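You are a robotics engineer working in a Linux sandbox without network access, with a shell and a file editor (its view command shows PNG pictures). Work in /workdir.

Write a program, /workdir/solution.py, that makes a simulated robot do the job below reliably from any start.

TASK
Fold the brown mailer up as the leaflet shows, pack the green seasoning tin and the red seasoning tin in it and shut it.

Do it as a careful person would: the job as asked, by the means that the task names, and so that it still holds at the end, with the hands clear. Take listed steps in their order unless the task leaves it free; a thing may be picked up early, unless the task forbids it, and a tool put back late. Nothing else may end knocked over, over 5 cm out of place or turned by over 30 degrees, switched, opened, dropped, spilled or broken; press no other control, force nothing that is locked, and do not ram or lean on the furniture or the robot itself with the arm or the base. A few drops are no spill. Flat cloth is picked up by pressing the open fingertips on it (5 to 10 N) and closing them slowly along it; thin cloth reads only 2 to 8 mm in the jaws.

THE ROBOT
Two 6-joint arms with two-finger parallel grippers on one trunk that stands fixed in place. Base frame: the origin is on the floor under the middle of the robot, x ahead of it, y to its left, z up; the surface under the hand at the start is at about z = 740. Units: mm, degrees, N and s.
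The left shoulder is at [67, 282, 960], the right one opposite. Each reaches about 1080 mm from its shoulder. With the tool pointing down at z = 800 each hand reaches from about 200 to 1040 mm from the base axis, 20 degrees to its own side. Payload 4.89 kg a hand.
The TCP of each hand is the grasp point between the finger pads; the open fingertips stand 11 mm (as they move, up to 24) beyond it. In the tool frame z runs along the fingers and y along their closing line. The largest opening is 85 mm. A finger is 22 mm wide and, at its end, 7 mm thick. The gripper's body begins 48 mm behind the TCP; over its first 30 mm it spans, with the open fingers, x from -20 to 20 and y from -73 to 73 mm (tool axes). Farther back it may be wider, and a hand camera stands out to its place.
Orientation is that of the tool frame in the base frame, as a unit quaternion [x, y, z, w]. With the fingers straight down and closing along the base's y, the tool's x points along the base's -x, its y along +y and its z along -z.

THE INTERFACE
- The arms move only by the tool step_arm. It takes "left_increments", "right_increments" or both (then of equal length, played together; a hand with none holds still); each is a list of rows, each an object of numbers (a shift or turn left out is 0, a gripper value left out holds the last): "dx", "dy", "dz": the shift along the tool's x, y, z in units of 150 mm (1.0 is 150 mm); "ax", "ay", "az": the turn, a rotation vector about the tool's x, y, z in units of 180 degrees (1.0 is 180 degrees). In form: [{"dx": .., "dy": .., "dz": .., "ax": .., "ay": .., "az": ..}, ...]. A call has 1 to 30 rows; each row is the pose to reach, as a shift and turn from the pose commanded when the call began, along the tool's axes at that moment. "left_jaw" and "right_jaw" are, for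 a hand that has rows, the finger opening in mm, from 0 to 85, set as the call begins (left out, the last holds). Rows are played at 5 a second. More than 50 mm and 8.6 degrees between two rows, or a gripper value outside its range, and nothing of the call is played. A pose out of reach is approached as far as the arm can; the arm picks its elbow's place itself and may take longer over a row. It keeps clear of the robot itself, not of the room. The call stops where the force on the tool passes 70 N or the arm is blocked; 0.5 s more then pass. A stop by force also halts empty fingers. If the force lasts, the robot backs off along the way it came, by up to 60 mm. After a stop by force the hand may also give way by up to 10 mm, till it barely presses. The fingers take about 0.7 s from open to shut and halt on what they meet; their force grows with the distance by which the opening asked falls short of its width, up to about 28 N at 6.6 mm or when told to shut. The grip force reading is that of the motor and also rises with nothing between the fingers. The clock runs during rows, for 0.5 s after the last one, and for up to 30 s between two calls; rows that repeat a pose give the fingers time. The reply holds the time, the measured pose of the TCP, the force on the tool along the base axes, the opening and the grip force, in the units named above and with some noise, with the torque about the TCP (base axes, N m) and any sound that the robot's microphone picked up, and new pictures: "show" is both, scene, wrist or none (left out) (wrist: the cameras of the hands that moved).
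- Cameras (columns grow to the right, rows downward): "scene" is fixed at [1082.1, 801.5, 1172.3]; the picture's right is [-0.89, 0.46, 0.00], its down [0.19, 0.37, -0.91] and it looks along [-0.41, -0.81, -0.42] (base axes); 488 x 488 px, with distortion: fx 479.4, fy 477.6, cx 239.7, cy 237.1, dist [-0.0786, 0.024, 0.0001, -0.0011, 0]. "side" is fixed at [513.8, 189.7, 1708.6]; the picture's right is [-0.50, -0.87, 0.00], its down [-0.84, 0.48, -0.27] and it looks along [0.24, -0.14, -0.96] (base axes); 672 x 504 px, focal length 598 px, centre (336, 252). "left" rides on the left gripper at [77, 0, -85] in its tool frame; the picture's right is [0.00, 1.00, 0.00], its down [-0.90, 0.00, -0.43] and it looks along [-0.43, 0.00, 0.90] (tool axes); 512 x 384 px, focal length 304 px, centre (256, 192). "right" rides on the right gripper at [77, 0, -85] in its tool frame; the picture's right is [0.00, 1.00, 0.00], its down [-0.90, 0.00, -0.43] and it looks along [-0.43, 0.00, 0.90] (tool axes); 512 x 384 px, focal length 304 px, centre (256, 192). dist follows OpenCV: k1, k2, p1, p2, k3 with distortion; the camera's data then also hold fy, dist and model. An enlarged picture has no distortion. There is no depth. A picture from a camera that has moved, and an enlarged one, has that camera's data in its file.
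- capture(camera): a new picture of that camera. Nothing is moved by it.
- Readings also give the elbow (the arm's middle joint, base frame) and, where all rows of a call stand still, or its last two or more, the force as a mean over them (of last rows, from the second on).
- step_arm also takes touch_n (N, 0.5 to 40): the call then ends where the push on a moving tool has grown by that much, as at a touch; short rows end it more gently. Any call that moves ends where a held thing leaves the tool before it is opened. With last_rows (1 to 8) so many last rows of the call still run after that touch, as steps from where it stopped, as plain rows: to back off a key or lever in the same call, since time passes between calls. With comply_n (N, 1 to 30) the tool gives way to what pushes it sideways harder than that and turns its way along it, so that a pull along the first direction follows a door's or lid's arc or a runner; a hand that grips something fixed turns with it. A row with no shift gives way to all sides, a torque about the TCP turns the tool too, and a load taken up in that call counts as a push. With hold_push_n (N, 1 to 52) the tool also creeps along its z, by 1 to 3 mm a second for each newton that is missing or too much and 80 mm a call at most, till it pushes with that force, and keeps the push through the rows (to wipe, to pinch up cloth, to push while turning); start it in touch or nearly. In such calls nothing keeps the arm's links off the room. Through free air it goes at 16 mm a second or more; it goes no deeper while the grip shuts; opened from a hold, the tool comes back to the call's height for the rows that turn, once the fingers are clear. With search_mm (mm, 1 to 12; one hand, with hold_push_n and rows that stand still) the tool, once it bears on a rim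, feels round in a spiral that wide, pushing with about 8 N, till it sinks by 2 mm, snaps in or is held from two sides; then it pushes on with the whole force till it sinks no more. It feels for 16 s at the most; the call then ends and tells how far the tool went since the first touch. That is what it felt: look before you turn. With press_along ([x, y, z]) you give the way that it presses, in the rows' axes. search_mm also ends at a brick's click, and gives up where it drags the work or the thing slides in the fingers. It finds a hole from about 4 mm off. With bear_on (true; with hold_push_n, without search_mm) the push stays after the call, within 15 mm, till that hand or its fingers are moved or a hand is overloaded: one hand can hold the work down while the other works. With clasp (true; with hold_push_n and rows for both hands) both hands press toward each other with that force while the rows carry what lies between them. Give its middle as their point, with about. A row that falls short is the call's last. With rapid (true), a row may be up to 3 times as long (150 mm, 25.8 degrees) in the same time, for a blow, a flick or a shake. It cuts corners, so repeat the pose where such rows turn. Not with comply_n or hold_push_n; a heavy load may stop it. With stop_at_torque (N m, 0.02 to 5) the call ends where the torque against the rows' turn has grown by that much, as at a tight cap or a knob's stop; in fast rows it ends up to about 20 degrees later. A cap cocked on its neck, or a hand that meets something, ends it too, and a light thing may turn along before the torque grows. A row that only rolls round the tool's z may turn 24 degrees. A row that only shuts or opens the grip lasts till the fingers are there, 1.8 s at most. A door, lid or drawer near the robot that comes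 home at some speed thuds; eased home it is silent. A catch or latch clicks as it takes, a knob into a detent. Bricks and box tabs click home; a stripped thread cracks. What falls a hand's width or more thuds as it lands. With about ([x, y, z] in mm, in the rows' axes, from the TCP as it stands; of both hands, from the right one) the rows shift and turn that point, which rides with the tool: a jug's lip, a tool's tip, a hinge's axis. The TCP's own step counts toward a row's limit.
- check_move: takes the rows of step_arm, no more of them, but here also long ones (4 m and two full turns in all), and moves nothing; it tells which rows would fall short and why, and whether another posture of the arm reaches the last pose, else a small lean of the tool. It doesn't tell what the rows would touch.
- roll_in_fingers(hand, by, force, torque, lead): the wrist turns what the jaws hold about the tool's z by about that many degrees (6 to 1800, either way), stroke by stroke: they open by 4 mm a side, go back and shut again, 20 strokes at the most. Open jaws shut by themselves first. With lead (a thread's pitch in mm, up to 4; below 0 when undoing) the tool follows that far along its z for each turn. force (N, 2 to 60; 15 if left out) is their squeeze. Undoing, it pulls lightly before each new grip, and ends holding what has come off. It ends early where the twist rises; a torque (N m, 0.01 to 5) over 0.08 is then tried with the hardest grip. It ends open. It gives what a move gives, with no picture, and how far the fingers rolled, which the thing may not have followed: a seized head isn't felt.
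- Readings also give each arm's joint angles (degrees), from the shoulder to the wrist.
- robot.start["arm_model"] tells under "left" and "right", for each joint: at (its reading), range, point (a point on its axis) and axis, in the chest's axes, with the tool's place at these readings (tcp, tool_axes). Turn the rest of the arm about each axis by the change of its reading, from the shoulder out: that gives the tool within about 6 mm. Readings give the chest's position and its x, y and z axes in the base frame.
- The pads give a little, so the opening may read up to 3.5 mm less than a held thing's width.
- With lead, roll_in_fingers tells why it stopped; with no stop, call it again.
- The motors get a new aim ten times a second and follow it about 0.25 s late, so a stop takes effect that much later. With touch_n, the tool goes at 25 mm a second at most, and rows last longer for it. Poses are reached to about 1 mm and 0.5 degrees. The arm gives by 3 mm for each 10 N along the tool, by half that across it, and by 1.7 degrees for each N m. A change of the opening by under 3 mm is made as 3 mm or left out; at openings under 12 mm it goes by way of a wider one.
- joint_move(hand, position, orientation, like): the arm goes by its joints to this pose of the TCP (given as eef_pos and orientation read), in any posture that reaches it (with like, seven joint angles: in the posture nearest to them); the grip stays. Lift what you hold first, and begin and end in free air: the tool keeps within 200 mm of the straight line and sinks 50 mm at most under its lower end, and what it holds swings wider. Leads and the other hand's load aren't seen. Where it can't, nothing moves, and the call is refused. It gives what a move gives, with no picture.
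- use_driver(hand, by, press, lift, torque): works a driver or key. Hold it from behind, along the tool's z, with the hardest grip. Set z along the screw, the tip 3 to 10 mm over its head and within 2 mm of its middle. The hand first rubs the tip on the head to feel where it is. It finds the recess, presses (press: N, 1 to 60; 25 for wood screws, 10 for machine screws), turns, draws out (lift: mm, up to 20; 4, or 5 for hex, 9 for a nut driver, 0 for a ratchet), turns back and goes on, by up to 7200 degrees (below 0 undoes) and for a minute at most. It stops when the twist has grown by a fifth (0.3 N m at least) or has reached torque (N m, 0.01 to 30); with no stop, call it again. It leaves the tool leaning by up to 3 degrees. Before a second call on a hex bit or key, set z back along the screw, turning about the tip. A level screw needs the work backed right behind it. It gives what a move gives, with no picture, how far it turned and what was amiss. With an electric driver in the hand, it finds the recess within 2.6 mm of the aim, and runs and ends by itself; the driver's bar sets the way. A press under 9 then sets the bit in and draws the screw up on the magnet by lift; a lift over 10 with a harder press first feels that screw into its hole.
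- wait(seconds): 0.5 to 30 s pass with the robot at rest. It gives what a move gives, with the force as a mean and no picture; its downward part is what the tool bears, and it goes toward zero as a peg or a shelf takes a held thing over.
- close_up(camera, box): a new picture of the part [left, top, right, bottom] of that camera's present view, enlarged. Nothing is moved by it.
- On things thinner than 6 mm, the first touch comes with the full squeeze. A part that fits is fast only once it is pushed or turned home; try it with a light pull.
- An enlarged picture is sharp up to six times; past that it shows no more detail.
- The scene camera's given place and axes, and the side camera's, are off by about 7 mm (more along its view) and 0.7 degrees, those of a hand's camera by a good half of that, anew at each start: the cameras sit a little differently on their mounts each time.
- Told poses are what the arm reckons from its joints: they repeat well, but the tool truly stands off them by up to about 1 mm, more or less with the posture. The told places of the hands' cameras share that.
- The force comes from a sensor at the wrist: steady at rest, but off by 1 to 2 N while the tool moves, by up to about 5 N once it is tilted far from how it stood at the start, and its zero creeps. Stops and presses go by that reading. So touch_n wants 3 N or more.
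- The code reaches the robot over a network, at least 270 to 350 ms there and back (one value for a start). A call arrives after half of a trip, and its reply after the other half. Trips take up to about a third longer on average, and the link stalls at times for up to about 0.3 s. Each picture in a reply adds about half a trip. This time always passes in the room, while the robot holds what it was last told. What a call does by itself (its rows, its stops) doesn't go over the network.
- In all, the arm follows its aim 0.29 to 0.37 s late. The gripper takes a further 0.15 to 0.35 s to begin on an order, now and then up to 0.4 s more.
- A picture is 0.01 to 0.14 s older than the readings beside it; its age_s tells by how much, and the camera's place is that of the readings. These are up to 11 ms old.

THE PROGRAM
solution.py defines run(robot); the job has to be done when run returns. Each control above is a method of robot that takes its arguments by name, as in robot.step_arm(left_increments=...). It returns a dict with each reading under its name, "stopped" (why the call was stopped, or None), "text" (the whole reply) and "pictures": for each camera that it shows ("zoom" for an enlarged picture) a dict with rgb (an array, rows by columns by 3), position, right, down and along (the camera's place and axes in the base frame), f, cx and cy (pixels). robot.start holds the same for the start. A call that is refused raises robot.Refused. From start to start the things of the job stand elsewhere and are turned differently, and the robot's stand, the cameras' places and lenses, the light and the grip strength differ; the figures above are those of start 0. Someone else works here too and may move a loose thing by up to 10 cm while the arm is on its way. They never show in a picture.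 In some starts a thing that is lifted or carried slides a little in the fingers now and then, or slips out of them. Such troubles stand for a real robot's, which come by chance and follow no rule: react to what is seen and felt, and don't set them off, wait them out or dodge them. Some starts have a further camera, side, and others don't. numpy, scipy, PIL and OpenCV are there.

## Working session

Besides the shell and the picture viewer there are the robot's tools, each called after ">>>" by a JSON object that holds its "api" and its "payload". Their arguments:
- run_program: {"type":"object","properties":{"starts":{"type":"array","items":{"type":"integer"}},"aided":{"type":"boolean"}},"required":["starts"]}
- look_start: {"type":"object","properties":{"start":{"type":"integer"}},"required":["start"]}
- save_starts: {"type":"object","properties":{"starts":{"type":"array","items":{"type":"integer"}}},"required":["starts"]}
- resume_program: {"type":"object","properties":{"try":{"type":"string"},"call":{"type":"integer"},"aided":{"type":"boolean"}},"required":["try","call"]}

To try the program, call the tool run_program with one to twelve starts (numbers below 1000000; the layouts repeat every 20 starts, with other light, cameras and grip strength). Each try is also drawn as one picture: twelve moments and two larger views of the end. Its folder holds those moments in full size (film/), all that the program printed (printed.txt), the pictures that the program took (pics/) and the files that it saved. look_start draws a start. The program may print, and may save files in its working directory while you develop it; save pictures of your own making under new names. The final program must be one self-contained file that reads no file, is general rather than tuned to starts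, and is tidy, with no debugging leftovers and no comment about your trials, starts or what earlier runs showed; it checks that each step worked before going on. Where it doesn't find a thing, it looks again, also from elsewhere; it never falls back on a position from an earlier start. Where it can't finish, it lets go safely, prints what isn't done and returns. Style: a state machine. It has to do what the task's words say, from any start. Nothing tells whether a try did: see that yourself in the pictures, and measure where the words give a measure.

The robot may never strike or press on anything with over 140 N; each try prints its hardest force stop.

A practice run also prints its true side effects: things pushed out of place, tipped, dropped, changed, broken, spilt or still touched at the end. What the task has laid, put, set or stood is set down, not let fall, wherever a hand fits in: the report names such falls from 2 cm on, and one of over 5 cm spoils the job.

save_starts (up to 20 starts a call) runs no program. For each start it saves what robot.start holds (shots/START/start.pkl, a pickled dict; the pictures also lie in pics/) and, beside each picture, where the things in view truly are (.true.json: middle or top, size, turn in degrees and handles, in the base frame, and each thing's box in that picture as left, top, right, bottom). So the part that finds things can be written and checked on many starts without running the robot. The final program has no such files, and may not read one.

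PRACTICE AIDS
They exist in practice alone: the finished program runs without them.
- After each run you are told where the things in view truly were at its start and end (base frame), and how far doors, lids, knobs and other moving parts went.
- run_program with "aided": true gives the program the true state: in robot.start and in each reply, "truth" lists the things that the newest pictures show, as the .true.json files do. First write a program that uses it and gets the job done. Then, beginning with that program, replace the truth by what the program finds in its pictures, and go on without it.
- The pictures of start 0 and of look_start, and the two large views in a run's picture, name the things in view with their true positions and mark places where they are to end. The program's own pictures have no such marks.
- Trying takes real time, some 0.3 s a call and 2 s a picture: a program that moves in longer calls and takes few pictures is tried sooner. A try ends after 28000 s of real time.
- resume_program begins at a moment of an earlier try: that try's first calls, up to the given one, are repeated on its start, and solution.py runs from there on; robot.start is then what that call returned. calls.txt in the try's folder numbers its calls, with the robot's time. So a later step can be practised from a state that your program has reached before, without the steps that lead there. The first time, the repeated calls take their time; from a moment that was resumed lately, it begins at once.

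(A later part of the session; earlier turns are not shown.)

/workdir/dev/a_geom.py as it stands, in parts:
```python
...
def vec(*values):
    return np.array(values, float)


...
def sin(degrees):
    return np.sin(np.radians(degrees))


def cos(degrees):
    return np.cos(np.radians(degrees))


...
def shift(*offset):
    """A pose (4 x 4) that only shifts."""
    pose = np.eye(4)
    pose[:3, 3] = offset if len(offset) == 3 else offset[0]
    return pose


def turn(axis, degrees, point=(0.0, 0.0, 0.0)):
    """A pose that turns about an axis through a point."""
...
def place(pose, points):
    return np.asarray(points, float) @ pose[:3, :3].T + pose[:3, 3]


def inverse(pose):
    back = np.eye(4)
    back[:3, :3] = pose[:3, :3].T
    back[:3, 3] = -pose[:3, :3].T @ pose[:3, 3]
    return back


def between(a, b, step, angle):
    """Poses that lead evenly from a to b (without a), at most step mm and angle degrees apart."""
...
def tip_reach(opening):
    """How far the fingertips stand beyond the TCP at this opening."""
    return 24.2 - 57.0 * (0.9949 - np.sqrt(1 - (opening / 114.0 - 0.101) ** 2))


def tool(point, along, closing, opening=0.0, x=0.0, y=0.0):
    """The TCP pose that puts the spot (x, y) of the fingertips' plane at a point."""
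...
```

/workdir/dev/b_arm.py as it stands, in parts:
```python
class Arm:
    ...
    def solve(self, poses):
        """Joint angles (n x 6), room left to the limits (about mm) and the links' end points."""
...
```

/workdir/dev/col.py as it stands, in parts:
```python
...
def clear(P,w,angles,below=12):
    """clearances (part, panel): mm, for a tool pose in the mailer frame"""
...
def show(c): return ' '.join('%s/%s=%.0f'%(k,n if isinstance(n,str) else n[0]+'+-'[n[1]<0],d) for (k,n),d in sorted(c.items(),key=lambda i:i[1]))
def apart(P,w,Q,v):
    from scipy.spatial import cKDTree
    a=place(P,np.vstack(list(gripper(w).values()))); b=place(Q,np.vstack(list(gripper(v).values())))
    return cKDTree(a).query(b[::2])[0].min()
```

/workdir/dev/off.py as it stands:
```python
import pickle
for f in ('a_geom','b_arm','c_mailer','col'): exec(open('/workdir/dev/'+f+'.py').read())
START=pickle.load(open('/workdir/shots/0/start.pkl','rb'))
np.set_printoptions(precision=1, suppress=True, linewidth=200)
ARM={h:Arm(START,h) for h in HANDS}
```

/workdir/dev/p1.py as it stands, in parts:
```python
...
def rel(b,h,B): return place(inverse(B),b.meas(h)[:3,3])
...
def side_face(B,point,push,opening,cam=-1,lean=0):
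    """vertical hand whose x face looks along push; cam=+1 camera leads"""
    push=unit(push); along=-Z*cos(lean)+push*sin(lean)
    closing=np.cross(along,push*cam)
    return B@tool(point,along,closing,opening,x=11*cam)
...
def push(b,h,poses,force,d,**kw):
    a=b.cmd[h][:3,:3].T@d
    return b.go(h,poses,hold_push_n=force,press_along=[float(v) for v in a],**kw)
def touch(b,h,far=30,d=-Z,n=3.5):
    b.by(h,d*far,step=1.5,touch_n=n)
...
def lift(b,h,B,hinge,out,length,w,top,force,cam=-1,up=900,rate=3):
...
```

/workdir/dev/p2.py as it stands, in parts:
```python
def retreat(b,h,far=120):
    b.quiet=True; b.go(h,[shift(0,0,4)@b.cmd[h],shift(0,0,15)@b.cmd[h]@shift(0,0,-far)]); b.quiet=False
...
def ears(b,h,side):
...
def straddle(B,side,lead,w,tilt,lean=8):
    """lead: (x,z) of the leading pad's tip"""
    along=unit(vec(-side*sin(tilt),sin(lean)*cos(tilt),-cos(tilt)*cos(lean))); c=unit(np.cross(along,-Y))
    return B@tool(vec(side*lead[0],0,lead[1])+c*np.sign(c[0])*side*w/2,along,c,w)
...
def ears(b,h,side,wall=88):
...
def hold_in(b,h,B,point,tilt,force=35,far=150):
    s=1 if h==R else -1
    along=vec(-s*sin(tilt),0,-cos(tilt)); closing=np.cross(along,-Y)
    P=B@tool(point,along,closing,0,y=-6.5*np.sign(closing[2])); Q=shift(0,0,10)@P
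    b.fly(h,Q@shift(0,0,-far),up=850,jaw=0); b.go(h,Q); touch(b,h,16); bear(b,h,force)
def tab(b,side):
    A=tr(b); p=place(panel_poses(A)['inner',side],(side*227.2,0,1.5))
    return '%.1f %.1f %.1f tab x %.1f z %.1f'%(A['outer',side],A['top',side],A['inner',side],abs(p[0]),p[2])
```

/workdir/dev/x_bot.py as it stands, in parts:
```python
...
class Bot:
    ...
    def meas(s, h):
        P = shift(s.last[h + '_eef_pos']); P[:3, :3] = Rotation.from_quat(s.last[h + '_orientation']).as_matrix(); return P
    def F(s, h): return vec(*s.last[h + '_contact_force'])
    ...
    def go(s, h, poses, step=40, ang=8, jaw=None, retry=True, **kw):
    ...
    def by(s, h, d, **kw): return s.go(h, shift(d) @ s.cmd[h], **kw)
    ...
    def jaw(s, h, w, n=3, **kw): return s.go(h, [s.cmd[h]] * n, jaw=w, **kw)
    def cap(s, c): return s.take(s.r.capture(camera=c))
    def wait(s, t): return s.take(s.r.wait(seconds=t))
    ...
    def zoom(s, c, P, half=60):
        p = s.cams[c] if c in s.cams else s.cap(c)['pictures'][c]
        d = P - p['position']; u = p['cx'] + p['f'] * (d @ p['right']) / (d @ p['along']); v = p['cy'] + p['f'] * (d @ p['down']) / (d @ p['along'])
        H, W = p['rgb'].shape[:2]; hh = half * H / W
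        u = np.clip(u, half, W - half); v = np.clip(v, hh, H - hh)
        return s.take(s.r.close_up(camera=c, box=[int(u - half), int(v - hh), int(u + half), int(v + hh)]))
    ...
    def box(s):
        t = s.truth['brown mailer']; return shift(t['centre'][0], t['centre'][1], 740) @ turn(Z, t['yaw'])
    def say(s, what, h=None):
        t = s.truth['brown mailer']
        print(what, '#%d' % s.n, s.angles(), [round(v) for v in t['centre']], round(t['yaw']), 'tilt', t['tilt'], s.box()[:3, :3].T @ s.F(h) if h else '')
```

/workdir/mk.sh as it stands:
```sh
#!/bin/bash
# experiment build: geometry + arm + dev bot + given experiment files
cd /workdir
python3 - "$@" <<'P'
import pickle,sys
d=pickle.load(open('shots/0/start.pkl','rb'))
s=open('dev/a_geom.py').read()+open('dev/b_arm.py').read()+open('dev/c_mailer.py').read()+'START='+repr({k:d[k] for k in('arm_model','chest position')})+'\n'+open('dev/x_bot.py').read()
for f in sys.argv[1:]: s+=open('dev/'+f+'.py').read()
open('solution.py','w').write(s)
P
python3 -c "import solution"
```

View /workdir/tmp/m.png

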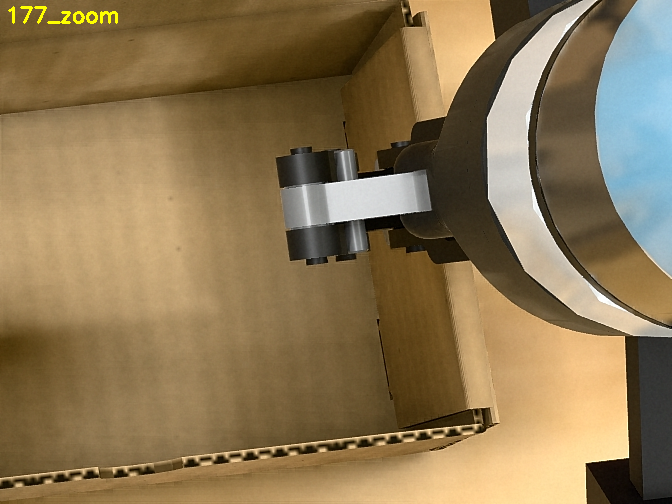

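>>> {"api": "resume_program", "payload": {"try": "043_start11", "call": 137, "aided": true}}

```text
start 11: the program ran to its end; ended at 440 s after 16 calls; force stops 0; side effects: tin board was pushed out of place; gift box is still touched; picture: runs/044_start11/film.png
truly, at the start (base frame, mm): brown mailer middle [760.0, 51.0, 741.0], turned -156.0 degrees; seasoning tin middle [537.0, -138.0, 756.0], turned -166.0 degrees; brown mailer inside top [762.0, 47.0, 743.0], turned -156.0 degrees; seasoning tin middle [562.0, -235.0, 756.0], turned -166.0 degrees; brown mailer front wall middle [726.0, 129.0, 741.0], turned to 0.0 degrees (shut 90.0, open 0.0); prep board middle [550.0, -187.0, 743.0], turned -166.0 degrees; brown mailer left front ear middle [831.0, 173.0, 741.0], turned to -0.0 degrees (shut 90.0, open 0.0); brown mailer right front ear middle [622.0, 83.0, 741.0], turned to -0.0 degrees (shut 90.0, open 0.0); brown mailer left outer wall middle [875.0, 101.0, 741.0], turned to -0.0 degrees (shut 90.0, open 0.0); brown mailer right lid wing middle [731.0, -147.0, 741.0], turned to 0.0 degrees (shut 90.0, open 0.0); brown mailer right outer wall middle [645.0, 1.0, 741.0], turned to -0.0 degrees (shut 90.0, open 0.0); brown mailer left wall top middle [907.0, 115.0, 741.0], turned to 0.0 degrees (shut 90.0, open 0.0); brown mailer right wall top middle [613.0, -13.0, 741.0], turned to 0.0 degrees (shut 90.0, open 0.0); brown mailer right back ear middle [689.0, -72.0, 741.0], turned to 0.0 degrees (shut 90.0, open 0.0); brown mailer left inner wall middle [938.0, 128.0, 741.0], turned to 0.0 degrees (shut 90.0, open 0.0); brown mailer right inner wall middle [582.0, -27.0, 741.0], turned to 0.0 degrees (shut 90.0, open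 0.0)
truly, at the end (base frame, mm): brown mailer middle [555.0, -112.0, 741.0], turned -135.0 degrees; seasoning tin middle [693.0, -543.0, 756.0], turned -165.0 degrees; brown mailer inside top [558.0, -115.0, 743.0], turned -135.0 degrees; seasoning tin middle [718.0, -640.0, 756.0], turned -165.0 degrees; brown mailer right lid wing middle [521.0, -227.0, 857.0], turned to 3.3 degrees (shut 90.0, open 0.0); brown mailer front wall middle [517.0, -73.0, 773.0], turned to 88.0 degrees (shut 90.0, open 0.0); brown mailer right wall top middle [491.0, -175.0, 804.0], turned to 93.8 degrees (shut 90.0, open 0.0); brown mailer left outer wall middle [644.0, -24.0, 742.0], turned to 0.1 degrees (shut 90.0, open 0.0); brown mailer left front ear middle [594.0, 11.0, 771.0], turned to -12.3 degrees (shut 90.0, open 0.0); brown mailer back wall middle [594.0, -151.0, 773.0], turned to 88.1 degrees (shut 90.0, open 0.0); brown mailer left back ear middle [680.0, -79.0, 771.0], turned to -23.3 degrees (shut 90.0, open 0.0); brown mailer lid middle [597.0, -154.0, 857.0], turned to -1.1 degrees (shut 90.0, open 0.0); brown mailer right inner wall middle [494.0, -173.0, 773.0], turned to 85.5 degrees (shut 90.0, open 0.0); brown mailer right outer wall middle [489.0, -178.0, 773.0], turned to 89.6 degrees (shut 90.0, open 0.0); brown mailer right front ear middle [469.0, -153.0, 772.0], turned to 89.5 degrees (shut 90.0, open 0.0); brown mailer left wall top middle [669.0, 1.0, 742.0], turned to 0.9 degrees (shut 90.0, open 0.0)
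truly, parts that move: brown mailer front wall turns from 90 (shut) to 0 (open) degrees: 0 at the start, 0 to 88 on the way, 88 at the end; brown mailer left front ear turns from 90 (shut) to 0 (open) degrees: -0 at the start, -12.3 to -0 on the way, -12.3 at the end; brown mailer right front ear turns from 90 (shut) to 0 (open) degrees: -0 at the start, -0 to 89.5 on the way, 89.5 at the end; brown mailer left outer wall turns from 90 (shut) to 0 (open) degrees: -0 at the start, -0 to 0.1 on the way, 0.1 at the end; brown mailer right lid wing turns from 90 (shut) to 0 (open) degrees: 0 at the start, 0 to 3.3 on the way, 3.3 at the end; brown mailer right outer wall turns from 90 (shut) to 0 (open) degrees: -0 at the start, -0 to 89.9 on the way, 89.6 at the end; brown mailer left wall top turns from 90 (shut) to 0 (open) degrees: 0 at the start, 0 to 1 on the way, 0.9 at the end; brown mailer right wall top turns from 90 (shut) to 0 (open) degrees: 0 at the start, 0 to 94.9 on the way, 93.8 at the end
89.8 71.4 107.7 tab x 85.8 z 2.7 [83.1 -2.9 92.6]
89.8 72.9 106.1 tab x 85.6 z 2.6 [-3.5 -0.1  3.5] [81.7 -2.  90.5]
!! 6 right ['heard: click, click']
89.6 80.4 98.8 tab x 85.6 z 1.7 [-5.1 -0.1  6.4] [80.8 -1.6 88.2]
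89.6 80.4 98.8 tab x 85.6 z 1.7 [-8.3  0.1  8.1] [79.8 -1.9 85.5]
89.6 81.0 98.2 tab x 85.6 z 1.6 [-6.3 -0.5 18. ] [79.8 -2.  85.4]
89.6 93.5 86.9 tab x 86.8 z 0.1 [-5.9 -1.1 22.6] [79.5 -1.9 83.9]
89.6 94.9 85.5 tab x 86.9 z -0.0 [-3.7 -1.8 30.2] [79.4 -1.9 83.8]
89.6 94.9 85.5 tab x 86.9 z -0.0 [-1.8 -2.3 38.4] [79.4 -1.9 83.7]
89.6 94.9 85.5 tab x 86.9 z -0.0 [ 0.1 -2.5 48.1] [79.4 -1.9 83.7]
89.6 94.9 85.4 tab x 86.7 z -0.0
89.5 93.8 85.5 tab x 85.6 z 0.1
89.6 93.8 85.5 tab x 85.6 z 0.1
free #16 bawa=88 frwa=88 Lbaea=-23 Lfrea=-12 Rfrea=90 Rinwa=86 Rliwi=3 Rouwa=90 Rwato=94 [555, -112, 741] -135 tilt 0
```

```bash
cd /workdir
cat >> dev/p2.py <<'E'
def seat(b,h,side):
    B=b.box(); S=lambda *a: straddle(B,side,*a); D=B[:3,0]*side
    b.go(h,[S((74,27),40,-3)]*3,jaw=40); print('a',tab(b,side))
    A=b.cmd[h]; push(b,h,[shift(0,0,z)@A for z in np.linspace(0,12,14)],7,D); print('up',tab(b,side),rel(b,h,B),B[:3,:3].T@b.F(h))
    A=b.cmd[h]; push(b,h,[shift(0,0,-z)@A for z in np.linspace(0,12,14)],5,D); print('down',tab(b,side),rel(b,h,B),B[:3,:3].T@b.F(h))
    b.by(h,-D*10,step=1.5); print('off',tab(b,side)); b.by(h,Z*55)
    b.go(h,[S((81,78),0,0,6)],jaw=0); b.jaw(h,0); touch(b,h,14); push(b,h,[b.cmd[h]]*15,30,-Z); print('press',tab(b,side))
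    b.by(h,Z*60); b.cap('side'); b.say('free')
E
cat > dev/e37.py <<'E'
def run(robot):
    b=Bot(robot); b.cap('side'); seat(b,R,1)
E
./mk.sh p1 p2 e37; tail -2 runs/044_start11/calls.txt
```

```text
152 439.5 s step_arm
153 439.9 s capture
```

>>> {"api": "resume_program", "payload": {"try": "041_start11", "call": 112, "aided": true}}

```text
start 11: the program ran to its end; ended at 387 s after 12 calls; force stops 0; side effects: tin board was pushed out of place; gift box is still touched; gift box right inner is still touched; picture: runs/045_start11/film.png
truly, at the start (base frame, mm): brown mailer middle [760.0, 51.0, 741.0], turned -156.0 degrees; seasoning tin middle [537.0, -138.0, 756.0], turned -166.0 degrees; brown mailer inside top [762.0, 47.0, 743.0], turned -156.0 degrees; seasoning tin middle [562.0, -235.0, 756.0], turned -166.0 degrees; brown mailer front wall middle [726.0, 129.0, 741.0], turned to 0.0 degrees (shut 90.0, open 0.0); prep board middle [550.0, -187.0, 743.0], turned -166.0 degrees; brown mailer left front ear middle [831.0, 173.0, 741.0], turned to -0.0 degrees (shut 90.0, open 0.0); brown mailer right front ear middle [622.0, 83.0, 741.0], turned to -0.0 degrees (shut 90.0, open 0.0); brown mailer left outer wall middle [875.0, 101.0, 741.0], turned to -0.0 degrees (shut 90.0, open 0.0); brown mailer right lid wing middle [731.0, -147.0, 741.0], turned to 0.0 degrees (shut 90.0, open 0.0); brown mailer right outer wall middle [645.0, 1.0, 741.0], turned to -0.0 degrees (shut 90.0, open 0.0); brown mailer left wall top middle [907.0, 115.0, 741.0], turned to 0.0 degrees (shut 90.0, open 0.0); brown mailer right wall top middle [613.0, -13.0, 741.0], turned to 0.0 degrees (shut 90.0, open 0.0); brown mailer right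 back ear middle [689.0, -72.0, 741.0], turned to 0.0 degrees (shut 90.0, open 0.0); brown mailer left inner wall middle [938.0, 128.0, 741.0], turned to 0.0 degrees (shut 90.0, open 0.0); brown mailer right inner wall middle [582.0, -27.0, 741.0], turned to 0.0 degrees (shut 90.0, open 0.0)
truly, at the end (base frame, mm): brown mailer middle [557.0, -110.0, 741.0], turned -135.0 degrees; seasoning tin middle [693.0, -543.0, 756.0], turned -165.0 degrees; brown mailer inside top [560.0, -113.0, 743.0], turned -135.0 degrees; seasoning tin middle [718.0, -640.0, 756.0], turned -165.0 degrees; brown mailer right inner wall middle [487.0, -179.0, 833.0], turned to 22.9 degrees (shut 90.0, open 0.0); brown mailer front wall middle [518.0, -71.0, 773.0], turned to 88.0 degrees (shut 90.0, open 0.0); brown mailer right lid wing middle [528.0, -230.0, 857.0], turned to 3.3 degrees (shut 90.0, open 0.0); brown mailer left outer wall middle [646.0, -22.0, 742.0], turned to 0.1 degrees (shut 90.0, open 0.0); brown mailer right wall top middle [475.0, -191.0, 804.0], turned to 31.8 degrees (shut 90.0, open 0.0); brown mailer left front ear middle [595.0, 12.0, 771.0], turned to -12.3 degrees (shut 90.0, open 0.0); brown mailer back wall middle [597.0, -150.0, 773.0], turned to 84.5 degrees (shut 90.0, open 0.0); brown mailer left back ear middle [683.0, -78.0, 771.0], turned to -23.3 degrees (shut 90.0, open 0.0); brown mailer right outer wall middle [482.0, -184.0, 771.0], turned to 68.3 degrees (shut 90.0, open 0.0); brown mailer right front ear middle [471.0, -151.0, 772.0], turned to 89.4 degrees (shut 90.0, open 0.0); brown mailer right back ear middle [516.0, -197.0, 774.0], turned to 90.4 degrees (shut 90.0, open 0.0); brown mailer lid middle [603.0, -157.0, 856.0], turned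 to -1.2 degrees (shut 90.0, open 0.0)
truly, parts that move: brown mailer front wall turns from 90 (shut) to 0 (open) degrees: 0 at the start, 0 to 88 on the way, 88 at the end; brown mailer left front ear turns from 90 (shut) to 0 (open) degrees: -0 at the start, -12.3 to -0 on the way, -12.3 at the end; brown mailer right front ear turns from 90 (shut) to 0 (open) degrees: -0 at the start, -0 to 90.7 on the way, 89.4 at the end; brown mailer left outer wall turns from 90 (shut) to 0 (open) degrees: -0 at the start, -0 to 0.1 on the way, 0.1 at the end; brown mailer right lid wing turns from 90 (shut) to 0 (open) degrees: 0 at the start, 0 to 3.3 on the way, 3.3 at the end; brown mailer right outer wall turns from 90 (shut) to 0 (open) degrees: -0 at the start, -0 to 90.1 on the way, 68.3 at the end; brown mailer left wall top turns from 90 (shut) to 0 (open) degrees: 0 at the start, 0 to 1 on the way, 1 at the end; brown mailer right wall top turns from 90 (shut) to 0 (open) degrees: 0 at the start, 0 to 90.1 on the way, 31.8 at the end
a 89.2 89.1 73.1 tab x 66.9 z 4.0
up 89.0 87.8 77.1 tab x 69.8 z 3.4 [98.5 -2.9 61.8] [-4.9 -1.  -1.5]
down 89.0 87.8 77.2 tab x 69.9 z 3.4 [97.2 -2.6 53.4] [-6.2  0.1  8.6]
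off 88.8 87.4 71.8 tab x 63.8 z 5.6
press 45.7 90.1 27.0 tab x 71.2 z 70.3
free #12 bawa=84 frwa=88 Lbaea=-23 Lfrea=-12 Rbaea=90 Rfrea=89 Rinwa=23 Rliwi=3 Rouwa=68 Rwato=32 [557, -110, 741] -135 tilt 0
```

```bash
cd /workdir && cat >> dev/p2.py <<'E'
def seat(b,h,side):
    B=b.box(); S=lambda *a: straddle(B,side,*a); D=B[:3,0]*side
    for k in range(3):
        b.go(h,[S((89,26),0,0)]*4,jaw=0); print('shut',tab(b,side),b.last[h+'_grip_width'])
        b.go(h,[S((89,36),0,0)]*3,step=1.5); print('up',tab(b,side),b.last[h+'_grip_width'],B[:3,:3].T@b.F(h))
        if b.last[h+'_grip_width']<11: break
        b.go(h,[S((76,34),24,0)]*2,jaw=24); b.go(h,[S((76,26),24,0)])
    b.go(h,[S((85.5,36),18,0)]*4,jaw=18); print('open',tab(b,side),B[:3,:3].T@b.F(h))
    A=b.cmd[h]; push(b,h,[shift(0,0,-z)@A for z in [0]*4+list(np.linspace(0,10,14))],5,D); print('down',tab(b,side),rel(b,h,B),B[:3,:3].T@b.F(h))
    b.go(h,[S((79,28),22,0)]*3,jaw=22); print('off',tab(b,side)); b.by(h,Z*55)
    b.go(h,[S((81,78),0,0,6)],jaw=0); b.jaw(h,0); touch(b,h,14); push(b,h,[b.cmd[h]]*15,30,-Z); print('press',tab(b,side))
    b.by(h,Z*60); b.cap('side'); b.say('free')
E
./mk.sh p1 p2 e37
```

```text
(no output)
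```

>>> {"api": "resume_program", "payload": {"try": "041_start11", "call": 112, "aided": true}}

```text
start 11: the program ran to its end; ended at 389 s after 13 calls; force stops 0; side effects: tin board was pushed out of place; gift box is still touched; picture: runs/046_start11/film.png
truly, at the start (base frame, mm): brown mailer middle [760.0, 51.0, 741.0], turned -156.0 degrees; seasoning tin middle [537.0, -138.0, 756.0], turned -166.0 degrees; brown mailer inside top [762.0, 47.0, 743.0], turned -156.0 degrees; seasoning tin middle [562.0, -235.0, 756.0], turned -166.0 degrees; brown mailer front wall middle [726.0, 129.0, 741.0], turned to 0.0 degrees (shut 90.0, open 0.0); prep board middle [550.0, -187.0, 743.0], turned -166.0 degrees; brown mailer left front ear middle [831.0, 173.0, 741.0], turned to -0.0 degrees (shut 90.0, open 0.0); brown mailer right front ear middle [622.0, 83.0, 741.0], turned to -0.0 degrees (shut 90.0, open 0.0); brown mailer left outer wall middle [875.0, 101.0, 741.0], turned to -0.0 degrees (shut 90.0, open 0.0); brown mailer right lid wing middle [731.0, -147.0, 741.0], turned to 0.0 degrees (shut 90.0, open 0.0); brown mailer right outer wall middle [645.0, 1.0, 741.0], turned to -0.0 degrees (shut 90.0, open 0.0); brown mailer left wall top middle [907.0, 115.0, 741.0], turned to 0.0 degrees (shut 90.0, open 0.0); brown mailer right wall top middle [613.0, -13.0, 741.0], turned to 0.0 degrees (shut 90.0, open 0.0); brown mailer right back ear middle [689.0, -72.0, 741.0], turned to 0.0 degrees (shut 90.0, open 0.0); brown mailer left inner wall middle [938.0, 128.0, 741.0], turned to 0.0 degrees (shut 90.0, open 0.0); brown mailer right inner wall middle [582.0, -27.0, 741.0], turned to 0.0 degrees (shut 90.0,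 open 0.0)
truly, at the end (base frame, mm): brown mailer middle [557.0, -110.0, 741.0], turned -135.0 degrees; seasoning tin middle [693.0, -543.0, 756.0], turned -165.0 degrees; brown mailer inside top [560.0, -113.0, 743.0], turned -135.0 degrees; seasoning tin middle [718.0, -640.0, 756.0], turned -165.0 degrees; brown mailer front wall middle [518.0, -71.0, 773.0], turned to 87.9 degrees (shut 90.0, open 0.0); brown mailer right inner wall middle [483.0, -183.0, 810.0], turned to 61.7 degrees (shut 90.0, open 0.0); brown mailer right lid wing middle [527.0, -229.0, 857.0], turned to 3.3 degrees (shut 90.0, open 0.0); brown mailer left outer wall middle [646.0, -22.0, 742.0], turned to 0.6 degrees (shut 90.0, open 0.0); brown mailer left front ear middle [595.0, 12.0, 771.0], turned to -12.3 degrees (shut 90.0, open 0.0); brown mailer back wall middle [597.0, -151.0, 773.0], turned to 85.2 degrees (shut 90.0, open 0.0); brown mailer left back ear middle [683.0, -78.0, 771.0], turned to -23.3 degrees (shut 90.0, open 0.0); brown mailer right wall top middle [463.0, -203.0, 794.0], turned to 42.5 degrees (shut 90.0, open 0.0); brown mailer lid middle [602.0, -156.0, 856.0], turned to -1.2 degrees (shut 90.0, open 0.0); brown mailer right front ear middle [471.0, -152.0, 772.0], turned to 89.4 degrees (shut 90.0, open 0.0); brown mailer right back ear middle [516.0, -197.0, 773.0], turned to 90.4 degrees (shut 90.0, open 0.0); brown mailer left wall top middle [670.0, 2.0, 742.0], turned to 0.9 degrees (shut 90.0, open 0.0)
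truly, parts that move: brown mailer front wall turns from 90 (shut) to 0 (open) degrees: 0 at the start, 0 to 88 on the way, 87.9 at the end; brown mailer left front ear turns from 90 (shut) to 0 (open) degrees: -0 at the start, -12.3 to -0 on the way, -12.3 at the end; brown mailer right front ear turns from 90 (shut) to 0 (open) degrees: -0 at the start, -0 to 90.7 on the way, 89.4 at the end; brown mailer left outer wall turns from 90 (shut) to 0 (open) degrees: -0 at the start, -0 to 0.6 on the way, 0.6 at the end; brown mailer right lid wing turns from 90 (shut) to 0 (open) degrees: 0 at the start, 0 to 3.3 on the way, 3.3 at the end; brown mailer right outer wall turns from 90 (shut) to 0 (open) degrees: -0 at the start, -0 to 90.1 on the way, 57.8 at the end; brown mailer left wall top turns from 90 (shut) to 0 (open) degrees: 0 at the start, 0 to 1 on the way, 0.9 at the end; brown mailer right wall top turns from 90 (shut) to 0 (open) degrees: 0 at the start, 0 to 84.1 on the way, 42.5 at the end
shut 89.0 82.6 84.7 tab x 72.4 z 3.3 18.0
up 90.0 68.9 111.1 tab x 86.9 z 3.0 9.1 [ 2.8 -0.9 -9.8]
open 89.7 69.7 106.3 tab x 82.4 z 3.1 [-2.5  0.8  1.5]
down 89.7 69.7 106.4 tab x 82.5 z 3.1 [94.  -2.5 50.6] [-5.  -0.9  3.9]
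off 89.6 69.7 106.5 tab x 82.6 z 3.1
press 57.8 39.3 79.1 tab x 62.2 z 65.9
free #13 bawa=85 frwa=88 Lbaea=-23 Lfrea=-12 Rbaea=90 Rfrea=89 Rinwa=62 Rliwi=3 Rwato=42 [557, -110, 741] -135 tilt 0
```

```bash
cd /workdir && cat > dev/e38.py <<'E'
def run(robot):
    b=Bot(robot); b.cap('side'); h=R; side=1; B=b.box(); S=lambda *a: straddle(B,side,*a)
    for z in (32,28,24,20,17):
        b.go(h,[S((89,z),0,0)]*4,step=1.5); print(z,tab(b,side),b.last[h+'_grip_width'],B[:3,:3].T@b.F(h),rel(b,h,B))
    b.wait(4); print(tab(b,side))
    b.go(h,[S((79,26),22,0)]*3,jaw=22); print('off',tab(b,side)); b.by(h,Z*55)
    b.go(h,[S((81,78),0,0,6)],jaw=0); b.jaw(h,0); touch(b,h,14); push(b,h,[b.cmd[h]]*15,30,-Z); print('press',tab(b,side))
    b.by(h,Z*60); b.cap('side'); b.say('free')
E
./mk.sh p1 p2 e38; sed -n 113,117p runs/046_start11/calls.txt | tr '\n' ';'
```

```text
113 362.7 s capture;114 364.7 s step_arm;115 367.5 s step_arm;116 369.3 s step_arm;117 373.9 s step_arm;
```

>>> {"api": "resume_program", "payload": {"try": "046_start11", "call": 115, "aided": true}}

```text
start 11: the program ran to its end; ended at 400 s after 15 calls; force stops 0; side effects: tin board was pushed out of place; gift box is still touched; picture: runs/047_start11/film.png
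truly, at the start (base frame, mm): brown mailer middle [760.0, 51.0, 741.0], turned -156.0 degrees; seasoning tin middle [537.0, -138.0, 756.0], turned -166.0 degrees; brown mailer inside top [762.0, 47.0, 743.0], turned -156.0 degrees; seasoning tin middle [562.0, -235.0, 756.0], turned -166.0 degrees; brown mailer front wall middle [726.0, 129.0, 741.0], turned to 0.0 degrees (shut 90.0, open 0.0); prep board middle [550.0, -187.0, 743.0], turned -166.0 degrees; brown mailer left front ear middle [831.0, 173.0, 741.0], turned to -0.0 degrees (shut 90.0, open 0.0); brown mailer right front ear middle [622.0, 83.0, 741.0], turned to -0.0 degrees (shut 90.0, open 0.0); brown mailer left outer wall middle [875.0, 101.0, 741.0], turned to -0.0 degrees (shut 90.0, open 0.0); brown mailer right lid wing middle [731.0, -147.0, 741.0], turned to 0.0 degrees (shut 90.0, open 0.0); brown mailer right outer wall middle [645.0, 1.0, 741.0], turned to -0.0 degrees (shut 90.0, open 0.0); brown mailer left wall top middle [907.0, 115.0, 741.0], turned to 0.0 degrees (shut 90.0, open 0.0); brown mailer right wall top middle [613.0, -13.0, 741.0], turned to 0.0 degrees (shut 90.0, open 0.0); brown mailer right back ear middle [689.0, -72.0, 741.0], turned to 0.0 degrees (shut 90.0, open 0.0); brown mailer left inner wall middle [938.0, 128.0, 741.0], turned to 0.0 degrees (shut 90.0, open 0.0); brown mailer right inner wall middle [582.0, -27.0, 741.0], turned to 0.0 degrees (shut 90.0, open 0.0)
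truly, at the end (base frame, mm): brown mailer middle [557.0, -110.0, 741.0], turned -135.0 degrees; seasoning tin middle [693.0, -543.0, 756.0], turned -165.0 degrees; brown mailer inside top [560.0, -113.0, 743.0], turned -135.0 degrees; seasoning tin middle [718.0, -640.0, 756.0], turned -165.0 degrees; brown mailer front wall middle [518.0, -71.0, 773.0], turned to 87.9 degrees (shut 90.0, open 0.0); brown mailer right inner wall middle [484.0, -183.0, 809.0], turned to 66.3 degrees (shut 90.0, open 0.0); brown mailer right lid wing middle [527.0, -229.0, 857.0], turned to 3.3 degrees (shut 90.0, open 0.0); brown mailer left outer wall middle [646.0, -22.0, 742.0], turned to 0.7 degrees (shut 90.0, open 0.0); brown mailer left front ear middle [595.0, 12.0, 771.0], turned to -12.3 degrees (shut 90.0, open 0.0); brown mailer back wall middle [597.0, -151.0, 773.0], turned to 85.1 degrees (shut 90.0, open 0.0); brown mailer left back ear middle [683.0, -78.0, 771.0], turned to -23.3 degrees (shut 90.0, open 0.0); brown mailer right wall top middle [463.0, -203.0, 795.0], turned to 40.7 degrees (shut 90.0, open 0.0); brown mailer lid middle [603.0, -156.0, 856.0], turned to -1.2 degrees (shut 90.0, open 0.0); brown mailer right front ear middle [471.0, -152.0, 772.0], turned to 89.4 degrees (shut 90.0, open 0.0); brown mailer right back ear middle [516.0, -197.0, 774.0], turned to 90.4 degrees (shut 90.0, open 0.0); brown mailer left wall top middle [670.0, 2.0, 742.0], turned to 0.9 degrees (shut 90.0, open 0.0)
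truly, parts that move: brown mailer front wall turns from 90 (shut) to 0 (open) degrees: 0 at the start, 0 to 88 on the way, 87.9 at the end; brown mailer left front ear turns from 90 (shut) to 0 (open) degrees: -0 at the start, -12.3 to -0 on the way, -12.3 at the end; brown mailer right front ear turns from 90 (shut) to 0 (open) degrees: -0 at the start, -0 to 90.7 on the way, 89.4 at the end; brown mailer left outer wall turns from 90 (shut) to 0 (open) degrees: -0 at the start, -0 to 0.8 on the way, 0.7 at the end; brown mailer right lid wing turns from 90 (shut) to 0 (open) degrees: 0 at the start, 0 to 3.3 on the way, 3.3 at the end; brown mailer right outer wall turns from 90 (shut) to 0 (open) degrees: -0 at the start, -0 to 90.4 on the way, 57.2 at the end; brown mailer left wall top turns from 90 (shut) to 0 (open) degrees: 0 at the start, 0 to 1 on the way, 0.9 at the end; brown mailer right wall top turns from 90 (shut) to 0 (open) degrees: 0 at the start, 0 to 84.1 on the way, 40.7 at the end
32 90.0 68.5 111.5 tab x 86.9 z 3.0 9.1 [ 4.7  0.8 -9.4] [89.4 -3.2 56.2]
28 90.4 68.6 111.4 tab x 86.9 z 3.0 9.1 [ 7.3 -0.8 -5.7] [90.  -3.3 53.5]
24 90.4 68.6 111.4 tab x 86.9 z 3.0 9.1 [8.4 1.1 4.6] [89.9 -3.3 53.5]
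20 90.4 68.6 111.4 tab x 86.9 z 3.0 9.1 [11.7 -0.1 17.4] [89.9 -3.3 53.5]
17 90.4 68.8 111.2 tab x 86.9 z 3.0 9.1 [13.2 -0.8 24.8] [89.9 -3.3 53.5]
90.4 69.1 110.9 tab x 86.8 z 2.9
off 89.0 68.4 98.1 tab x 72.0 z 5.2
press 57.2 37.1 81.6 tab x 63.1 z 65.9
free #15 bawa=85 frwa=88 Lbaea=-23 Lfrea=-12 Rbaea=90 Rfrea=89 Rinwa=66 Rliwi=3 Rwato=41 [557, -110, 741] -135 tilt 0
```

```bash
cd /workdir
cat > dev/e39.py <<'E'
def run(robot):
    b=Bot(robot); b.cap('side'); h=R; side=1; B=b.box(); S=lambda lead,w,lean=32,y=14: B@shift(0,y,0)@straddle(np.eye(4),side,lead,w,0,lean)
    b.go(h,[S((58,36),37)],step=6,ang=4); print(tab(b,1),B[:3,:3].T@b.F(h))
    b.go(h,[S((67,24),28)]*2,step=6,jaw=28); print(tab(b,1),B[:3,:3].T@b.F(h))
    b.go(h,[S((90,22),0)]*6,jaw=0); print('shut',tab(b,side),b.last[h+'_grip_width'],B[:3,:3].T@b.F(h))
    b.go(h,[S((90,30),0)]*3,step=1.5); print('up',tab(b,side),b.last[h+'_grip_width'],B[:3,:3].T@b.F(h))
    for k in range(4):
        push(b,h,[b.cmd[h]]*8,48,-Z); print('push',tab(b,side),b.last[h+'_grip_width'],B[:3,:3].T@b.F(h),place(inverse(B)@b.meas(h),(11,0,24)))
    b.jaw(h,25); print('open',tab(b,side),B[:3,:3].T@b.F(h),place(inverse(B)@b.meas(h),(11,0,24)))
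    b.go(h,b.cmd[h]@shift(0,0,-90)); b.cap('side'); b.say('free'); print(tab(b,side))
E
./mk.sh p1 p2 e39
```

```text
(no output)
```

>>> {"api": "resume_program", "payload": {"try": "041_start11", "call": 111, "aided": true}}

```text
start 11: the program ran to its end; ended at 385 s after 12 calls; force stops 0; side effects: tin board was pushed out of place; gift box is still touched; picture: runs/048_start11/film.png
truly, at the start (base frame, mm): brown mailer middle [760.0, 51.0, 741.0], turned -156.0 degrees; seasoning tin middle [537.0, -138.0, 756.0], turned -166.0 degrees; brown mailer inside top [762.0, 47.0, 743.0], turned -156.0 degrees; seasoning tin middle [562.0, -235.0, 756.0], turned -166.0 degrees; brown mailer front wall middle [726.0, 129.0, 741.0], turned to 0.0 degrees (shut 90.0, open 0.0); prep board middle [550.0, -187.0, 743.0], turned -166.0 degrees; brown mailer left front ear middle [831.0, 173.0, 741.0], turned to -0.0 degrees (shut 90.0, open 0.0); brown mailer right front ear middle [622.0, 83.0, 741.0], turned to -0.0 degrees (shut 90.0, open 0.0); brown mailer left outer wall middle [875.0, 101.0, 741.0], turned to -0.0 degrees (shut 90.0, open 0.0); brown mailer right lid wing middle [731.0, -147.0, 741.0], turned to 0.0 degrees (shut 90.0, open 0.0); brown mailer right outer wall middle [645.0, 1.0, 741.0], turned to -0.0 degrees (shut 90.0, open 0.0); brown mailer left wall top middle [907.0, 115.0, 741.0], turned to 0.0 degrees (shut 90.0, open 0.0); brown mailer right wall top middle [613.0, -13.0, 741.0], turned to 0.0 degrees (shut 90.0, open 0.0); brown mailer right back ear middle [689.0, -72.0, 741.0], turned to 0.0 degrees (shut 90.0, open 0.0); brown mailer left inner wall middle [938.0, 128.0, 741.0], turned to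 0.0 degrees (shut 90.0, open 0.0); brown mailer right inner wall middle [582.0, -27.0, 741.0], turned to 0.0 degrees (shut 90.0, open 0.0)
truly, at the end (base frame, mm): brown mailer middle [556.0, -111.0, 741.0], turned -136.0 degrees; seasoning tin middle [693.0, -543.0, 756.0], turned -165.0 degrees; brown mailer inside top [558.0, -114.0, 743.0], turned -136.0 degrees; seasoning tin middle [718.0, -640.0, 756.0], turned -165.0 degrees; brown mailer right wall top middle [491.0, -174.0, 804.0], turned to 92.9 degrees (shut 90.0, open 0.0); brown mailer right front ear middle [469.0, -152.0, 772.0], turned to 89.5 degrees (shut 90.0, open 0.0); brown mailer front wall middle [517.0, -72.0, 773.0], turned to 88.0 degrees (shut 90.0, open 0.0); brown mailer right inner wall middle [494.0, -171.0, 773.0], turned to 86.4 degrees (shut 90.0, open 0.0); brown mailer right outer wall middle [489.0, -176.0, 773.0], turned to 89.5 degrees (shut 90.0, open 0.0); brown mailer left outer wall middle [645.0, -23.0, 742.0], turned to 0.5 degrees (shut 90.0, open 0.0); brown mailer left front ear middle [594.0, 11.0, 771.0], turned to -12.3 degrees (shut 90.0, open 0.0); brown mailer back wall middle [594.0, -150.0, 773.0], turned to 87.9 degrees (shut 90.0, open 0.0); brown mailer left back ear middle [681.0, -79.0, 771.0], turned to -23.3 degrees (shut 90.0, open 0.0); brown mailer right lid wing middle [521.0, -226.0, 857.0], turned to 3.3 degrees (shut 90.0, open 0.0); brown mailer left wall top middle [670.0, 1.0, 742.0], turned to 0.9 degrees (shut 90.0, open 0.0); brown mailer lid middle [597.0, -153.0, 857.0], turned to -1.1 degrees (shut 90.0, open 0.0)
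truly, parts that move: brown mailer front wall turns from 90 (shut) to 0 (open) degrees: 0 at the start, 0 to 88.1 on the way, 88 at the end; brown mailer left front ear turns from 90 (shut) to 0 (open) degrees: -0 at the start, -12.4 to -0 on the way, -12.3 at the end; brown mailer right front ear turns from 90 (shut) to 0 (open) degrees: -0 at the start, -12.4 to 152.4 on the way, 89.5 at the end; brown mailer left outer wall turns from 90 (shut) to 0 (open) degrees: -0 at the start, -0.1 to 0.6 on the way, 0.5 at the end; brown mailer right lid wing turns from 90 (shut) to 0 (open) degrees: 0 at the start, 0 to 3.3 on the way, 3.3 at the end; brown mailer right outer wall turns from 90 (shut) to 0 (open) degrees: -0 at the start, -0 to 90.5 on the way, 89.5 at the end; brown mailer left wall top turns from 90 (shut) to 0 (open) degrees: 0 at the start, 0 to 1.2 on the way, 0.9 at the end; brown mailer right wall top turns from 90 (shut) to 0 (open) degrees: 0 at the start, 0 to 94 on the way, 92.9 at the end
90.0 85.5 55.2 tab x 45.9 z 15.5 [ 0.8 -1.5  1.8]
90.0 89.6 67.9 tab x 61.9 z 5.4 [ 0.6 -1.1  1.7]
shut 90.3 69.7 110.3 tab x 86.8 z 2.9 9.6 [ 6.6 -4.5  7.7]
up 90.0 69.6 110.5 tab x 86.9 z 2.9 9.1 [ 4.2 -1.1 -9.4]
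!! 6 right ['heard: click, click']
push 90.3 82.0 98.4 tab x 86.9 z 1.4 9.1 [15.3 -2.2 35.5] [92.   4.9  7.5]
push 90.3 86.3 94.1 tab x 86.9 z 0.9 9.6 [16.5  1.3 47.1] [92.1  4.6  5.4]
push 90.3 88.4 92.0 tab x 86.9 z 0.7 9.6 [15.9  1.3 47.1] [92.   4.5  5.1]
push 90.3 89.7 90.8 tab x 87.0 z 0.5 9.6 [16.5  1.5 47.3] [92.   4.5  5. ]
open 90.5 94.0 86.3 tab x 86.8 z -0.0 [12.9 -2.4 41.6] [89.4  1.3  2.2]
free #12 bawa=88 frwa=88 Lbaea=-23 Lfrea=-12 Rbaea=90 Rfrea=90 Rinwa=86 Rliwi=3 Rouwa=90 Rwato=93 [556, -111, 741] -136 tilt 0 
89.5 92.9 86.4 tab x 85.6 z 0.2
```

```bash
cd /workdir
cat > dev/p3.py <<'E'
def sp(side,x,z,y=0,tilt=0,lean=0,twist=90,w=0):
    """leading fingertip edge (twist 0) or leading pad tip (twist 90) at (x,y,z)"""
    P=turn(X,lean)@turn(Y,side*tilt)@turn(Z,-side*twist)@tool((0,0,0),-Z,-side*Y,w)
    tip=place(P,(-11*cos(twist),side*w/2*sin(twist),tip_reach(w)))
    return shift(vec(side*x,y,z)-tip)@P
def raise_way(side,w=20):
    out=[sp(side,228,7.5,0,15,0,0,w),sp(side,215,7.5,0,15,0,0,w)]
    for t in (18,22,27,33,40,50,60,70,78):
        k=np.clip((t-22)/38,0,1); out.append(sp(side,86.3+120*cos(t),120*sin(t)-24,-14*k,18,12*k,0,w))
    return out
ROLL=((104,96,-12,25,14,20),(80,92,-10,30,16,20),(66,90,-8,30,18,60),(43,80,-4,30,20,60),(40,68,0,22,24,60),(46,52,6,12,28,50),(58,36,14,3,34,37),(67,24,18,0,36,28))
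def chain_up(b,h,side,w=20):
    B=b.box(); o=X*side
    lift(b,h,B,vec(160*side,0,1.5),o,63.5,w,60,12,cam=-1,up=850); B=b.box(); way=[B@P for P in raise_way(side)]
    b.go(h,[shift(0,0,12)@way[0],way[0]]); b.go(h,way[1:6],step=5); b.say('33',h); b.go(h,way[6:],step=12); b.say('78',h)
def roll(b,h,side):
    B=b.box()
    for x,z,y,t,l,w in ROLL:
        b.go(h,[B@sp(side,x,z,y,t,l,90,w)]*2,step=8,ang=7,jaw=w); print(x,z,tab(b,side),B[:3,:3].T@b.F(h))
    b.go(h,[B@sp(side,91,24,18,0,36)]*6,jaw=0); b.say('shut',h); print(tab(b,side),b.last[h+'_grip_width'])
    push(b,h,[b.cmd[h]]*16,45,-Z); print('push',tab(b,side),B[:3,:3].T@b.F(h),place(inverse(B)@b.meas(h),(11,0,24)))
    b.jaw(h,25); print('open',tab(b,side),B[:3,:3].T@b.F(h),place(inverse(B)@b.meas(h),(11,0,24)))
    b.go(h,b.cmd[h]@shift(0,0,-110)); b.cap('side'); b.say('free')
E
cat > tmp/t.py <<'E'
exec(open('/workdir/dev/off.py').read()); exec(open('/workdir/dev/p1.py').read()); exec(open('/workdir/dev/p2.py').read()); exec(open('/workdir/dev/p3.py').read())
for side in (1,-1):
    print(sp(side,200,10,0,15,0,0,20)[:3].round(2).ravel(), side_face(np.eye(4),(200*side,0,10),-X*side,20,-1,15)[:3].round(2).ravel())
    print(sp(side,60,40,0,20,0,90,40)[:3].round(2).ravel(), straddle(np.eye(4),side,(60,40),40,20,0)[:3].round(2).ravel())
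A={'front':88,'back':93,'tuck':22,'lid':3,('back ear',1):90,('front ear',1):90}
keep=lambda c:{k:v for k,v in c.items() if k[1] not in ('table',('outer',1),('top',1),('inner',1))}
s=-1; along=vec(-s*sin(38),0,-cos(38)); closing=np.cross(along,-Y); H=tool((-45,-12,3),along,closing,0,y=-6.5*np.sign(closing[2]))
B=shift(555,-112,740)@turn(Z,-135)
way=[(P,20) for P in raise_way(1)[5:]]; R_=[(sp(1,x,z,y,t,l,90,w),w) for x,z,y,t,l,w in ROLL]
way+=[(P,20) for P in between(way[-1][0],R_[0][0],99,30)]+R_[1:]+[(sp(1,90,14,18,0,36),9)]
M=np.diag([-1,1,1,1.]); N=np.diag([1,-1,1,1.])
for P,w in way: print(P[:3,3],show(keep(clear(P,w,A,18))),'holder %.0f'%apart(P,w,H,0),'room',ARM['right'].solve([B@P])[1].round(),ARM['left'].solve([B@M@P@N])[1].round())
E
python3 tmp/t.py
```

```text
[  1.    0.   -0.3 216.9   0.   -1.    0.    0.   -0.3   0.   -1.   30.7] [  1.    0.   -0.3 216.9   0.   -1.    0.    0.   -0.3   0.   -1.   30.7]
[ 0.  -0.9 -0.3 86.5 -1.  -0.   0.   0.  -0.   0.3 -0.9 54.5] [ 0.  -0.9 -0.3 86.5 -1.   0.   0.   0.   0.   0.3 -0.9 54.5]
[  -1.     0.     0.3 -216.9    0.     1.     0.     0.    -0.3    0.    -1.    30.7] [  -1.     0.     0.3 -216.9    0.     1.     0.     0.    -0.3    0.    -1.    30.7]
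[ -0.   -0.9   0.3 -86.5  -1.    0.    0.    0.   -0.   -0.3  -0.9  54.5] [  0.   -0.9   0.3 -86.5  -1.    0.    0.    0.    0.   -0.3  -0.9  54.5]
[204.9  -5.2  61.1]  holder 224 room [26.] [134.]
[196.2  -8.6  72.8]  holder 217 room [28.] [134.]
[181.4 -13.4  87.4]  holder 205 room [33.] [134.]
[164.3 -18.1  99.2]  holder 191 room [39.] [134.]
[145.3 -18.1 108.1]  holder 171 room [47.] [134.]
[129.2 -18.1 112.7]  holder 155 room [54.] [134.]
[127.3 -17.5 112.9]  holder 146 room [51.] [129.]
[125.3 -16.9 113.1]  holder 141 room [47.] [123.]
[123.3 -16.3 113.3]  holder 141 room [45.] [116.]
[100.8 -14.4 107.4]  holder 118 room [46.] [103.]
[101.5  -8.5  91.4]  holder 104 room [45.] [101.]
[78.5 -4.5 81.4] finger/front ear+=4 finger/back ear+=4 holder 82 room [54.] [99.]
[75.  -2.6 73.9] finger/back ear+=4 finger/front ear+=6 holder 74 room [65.] [113.]
[74.8 -1.3 65.7] finger/back ear+=3 finger/front ear+=6 link/front ear+=18 holder 67 room [79.] [134.]
[77.7  1.7 54.3] finger/back ear+=3 finger/front ear+=5 link/front ear+=7 palm/front ear+=18 holder 58 room [91.] [147.]
[81.   4.  43.3] link/front ear+=1 finger/front ear+=4 finger/back ear+=4 palm/front ear+=6 palm/front=13 finger/floor=15 link/front=16 link/back ear+=17 holder 60 room [94.] [146.]
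[90.   3.8 33.6] palm/front ear+=-2 finger/front ear+=3 finger/back ear+=3 link/front ear+=4 finger/floor=4 palm/front=7 link/back ear+=10 link/front=11 holder 72 room [91.] [146.]
```

```bash
cd /workdir && cat > dev/e40.py <<'E'
def run(robot):
    b=Bot(robot); b.cap('side'); B=b.box()
    retreat(b,L,150); hold_in(b,R,B,(90,-12,66),28,far=60); b.say('hold',R)
    ears(b,L,-1); chain_up(b,L,-1); roll(b,L,-1); retreat(b,R,120); b.cap('side'); b.zoom('side',b.box()[:3,3]+Z*30,100)
E
./mk.sh p1 p2 p3 e40; tail -1 runs/048_start11/calls.txt
```

```text
123 384.7 s capture
```

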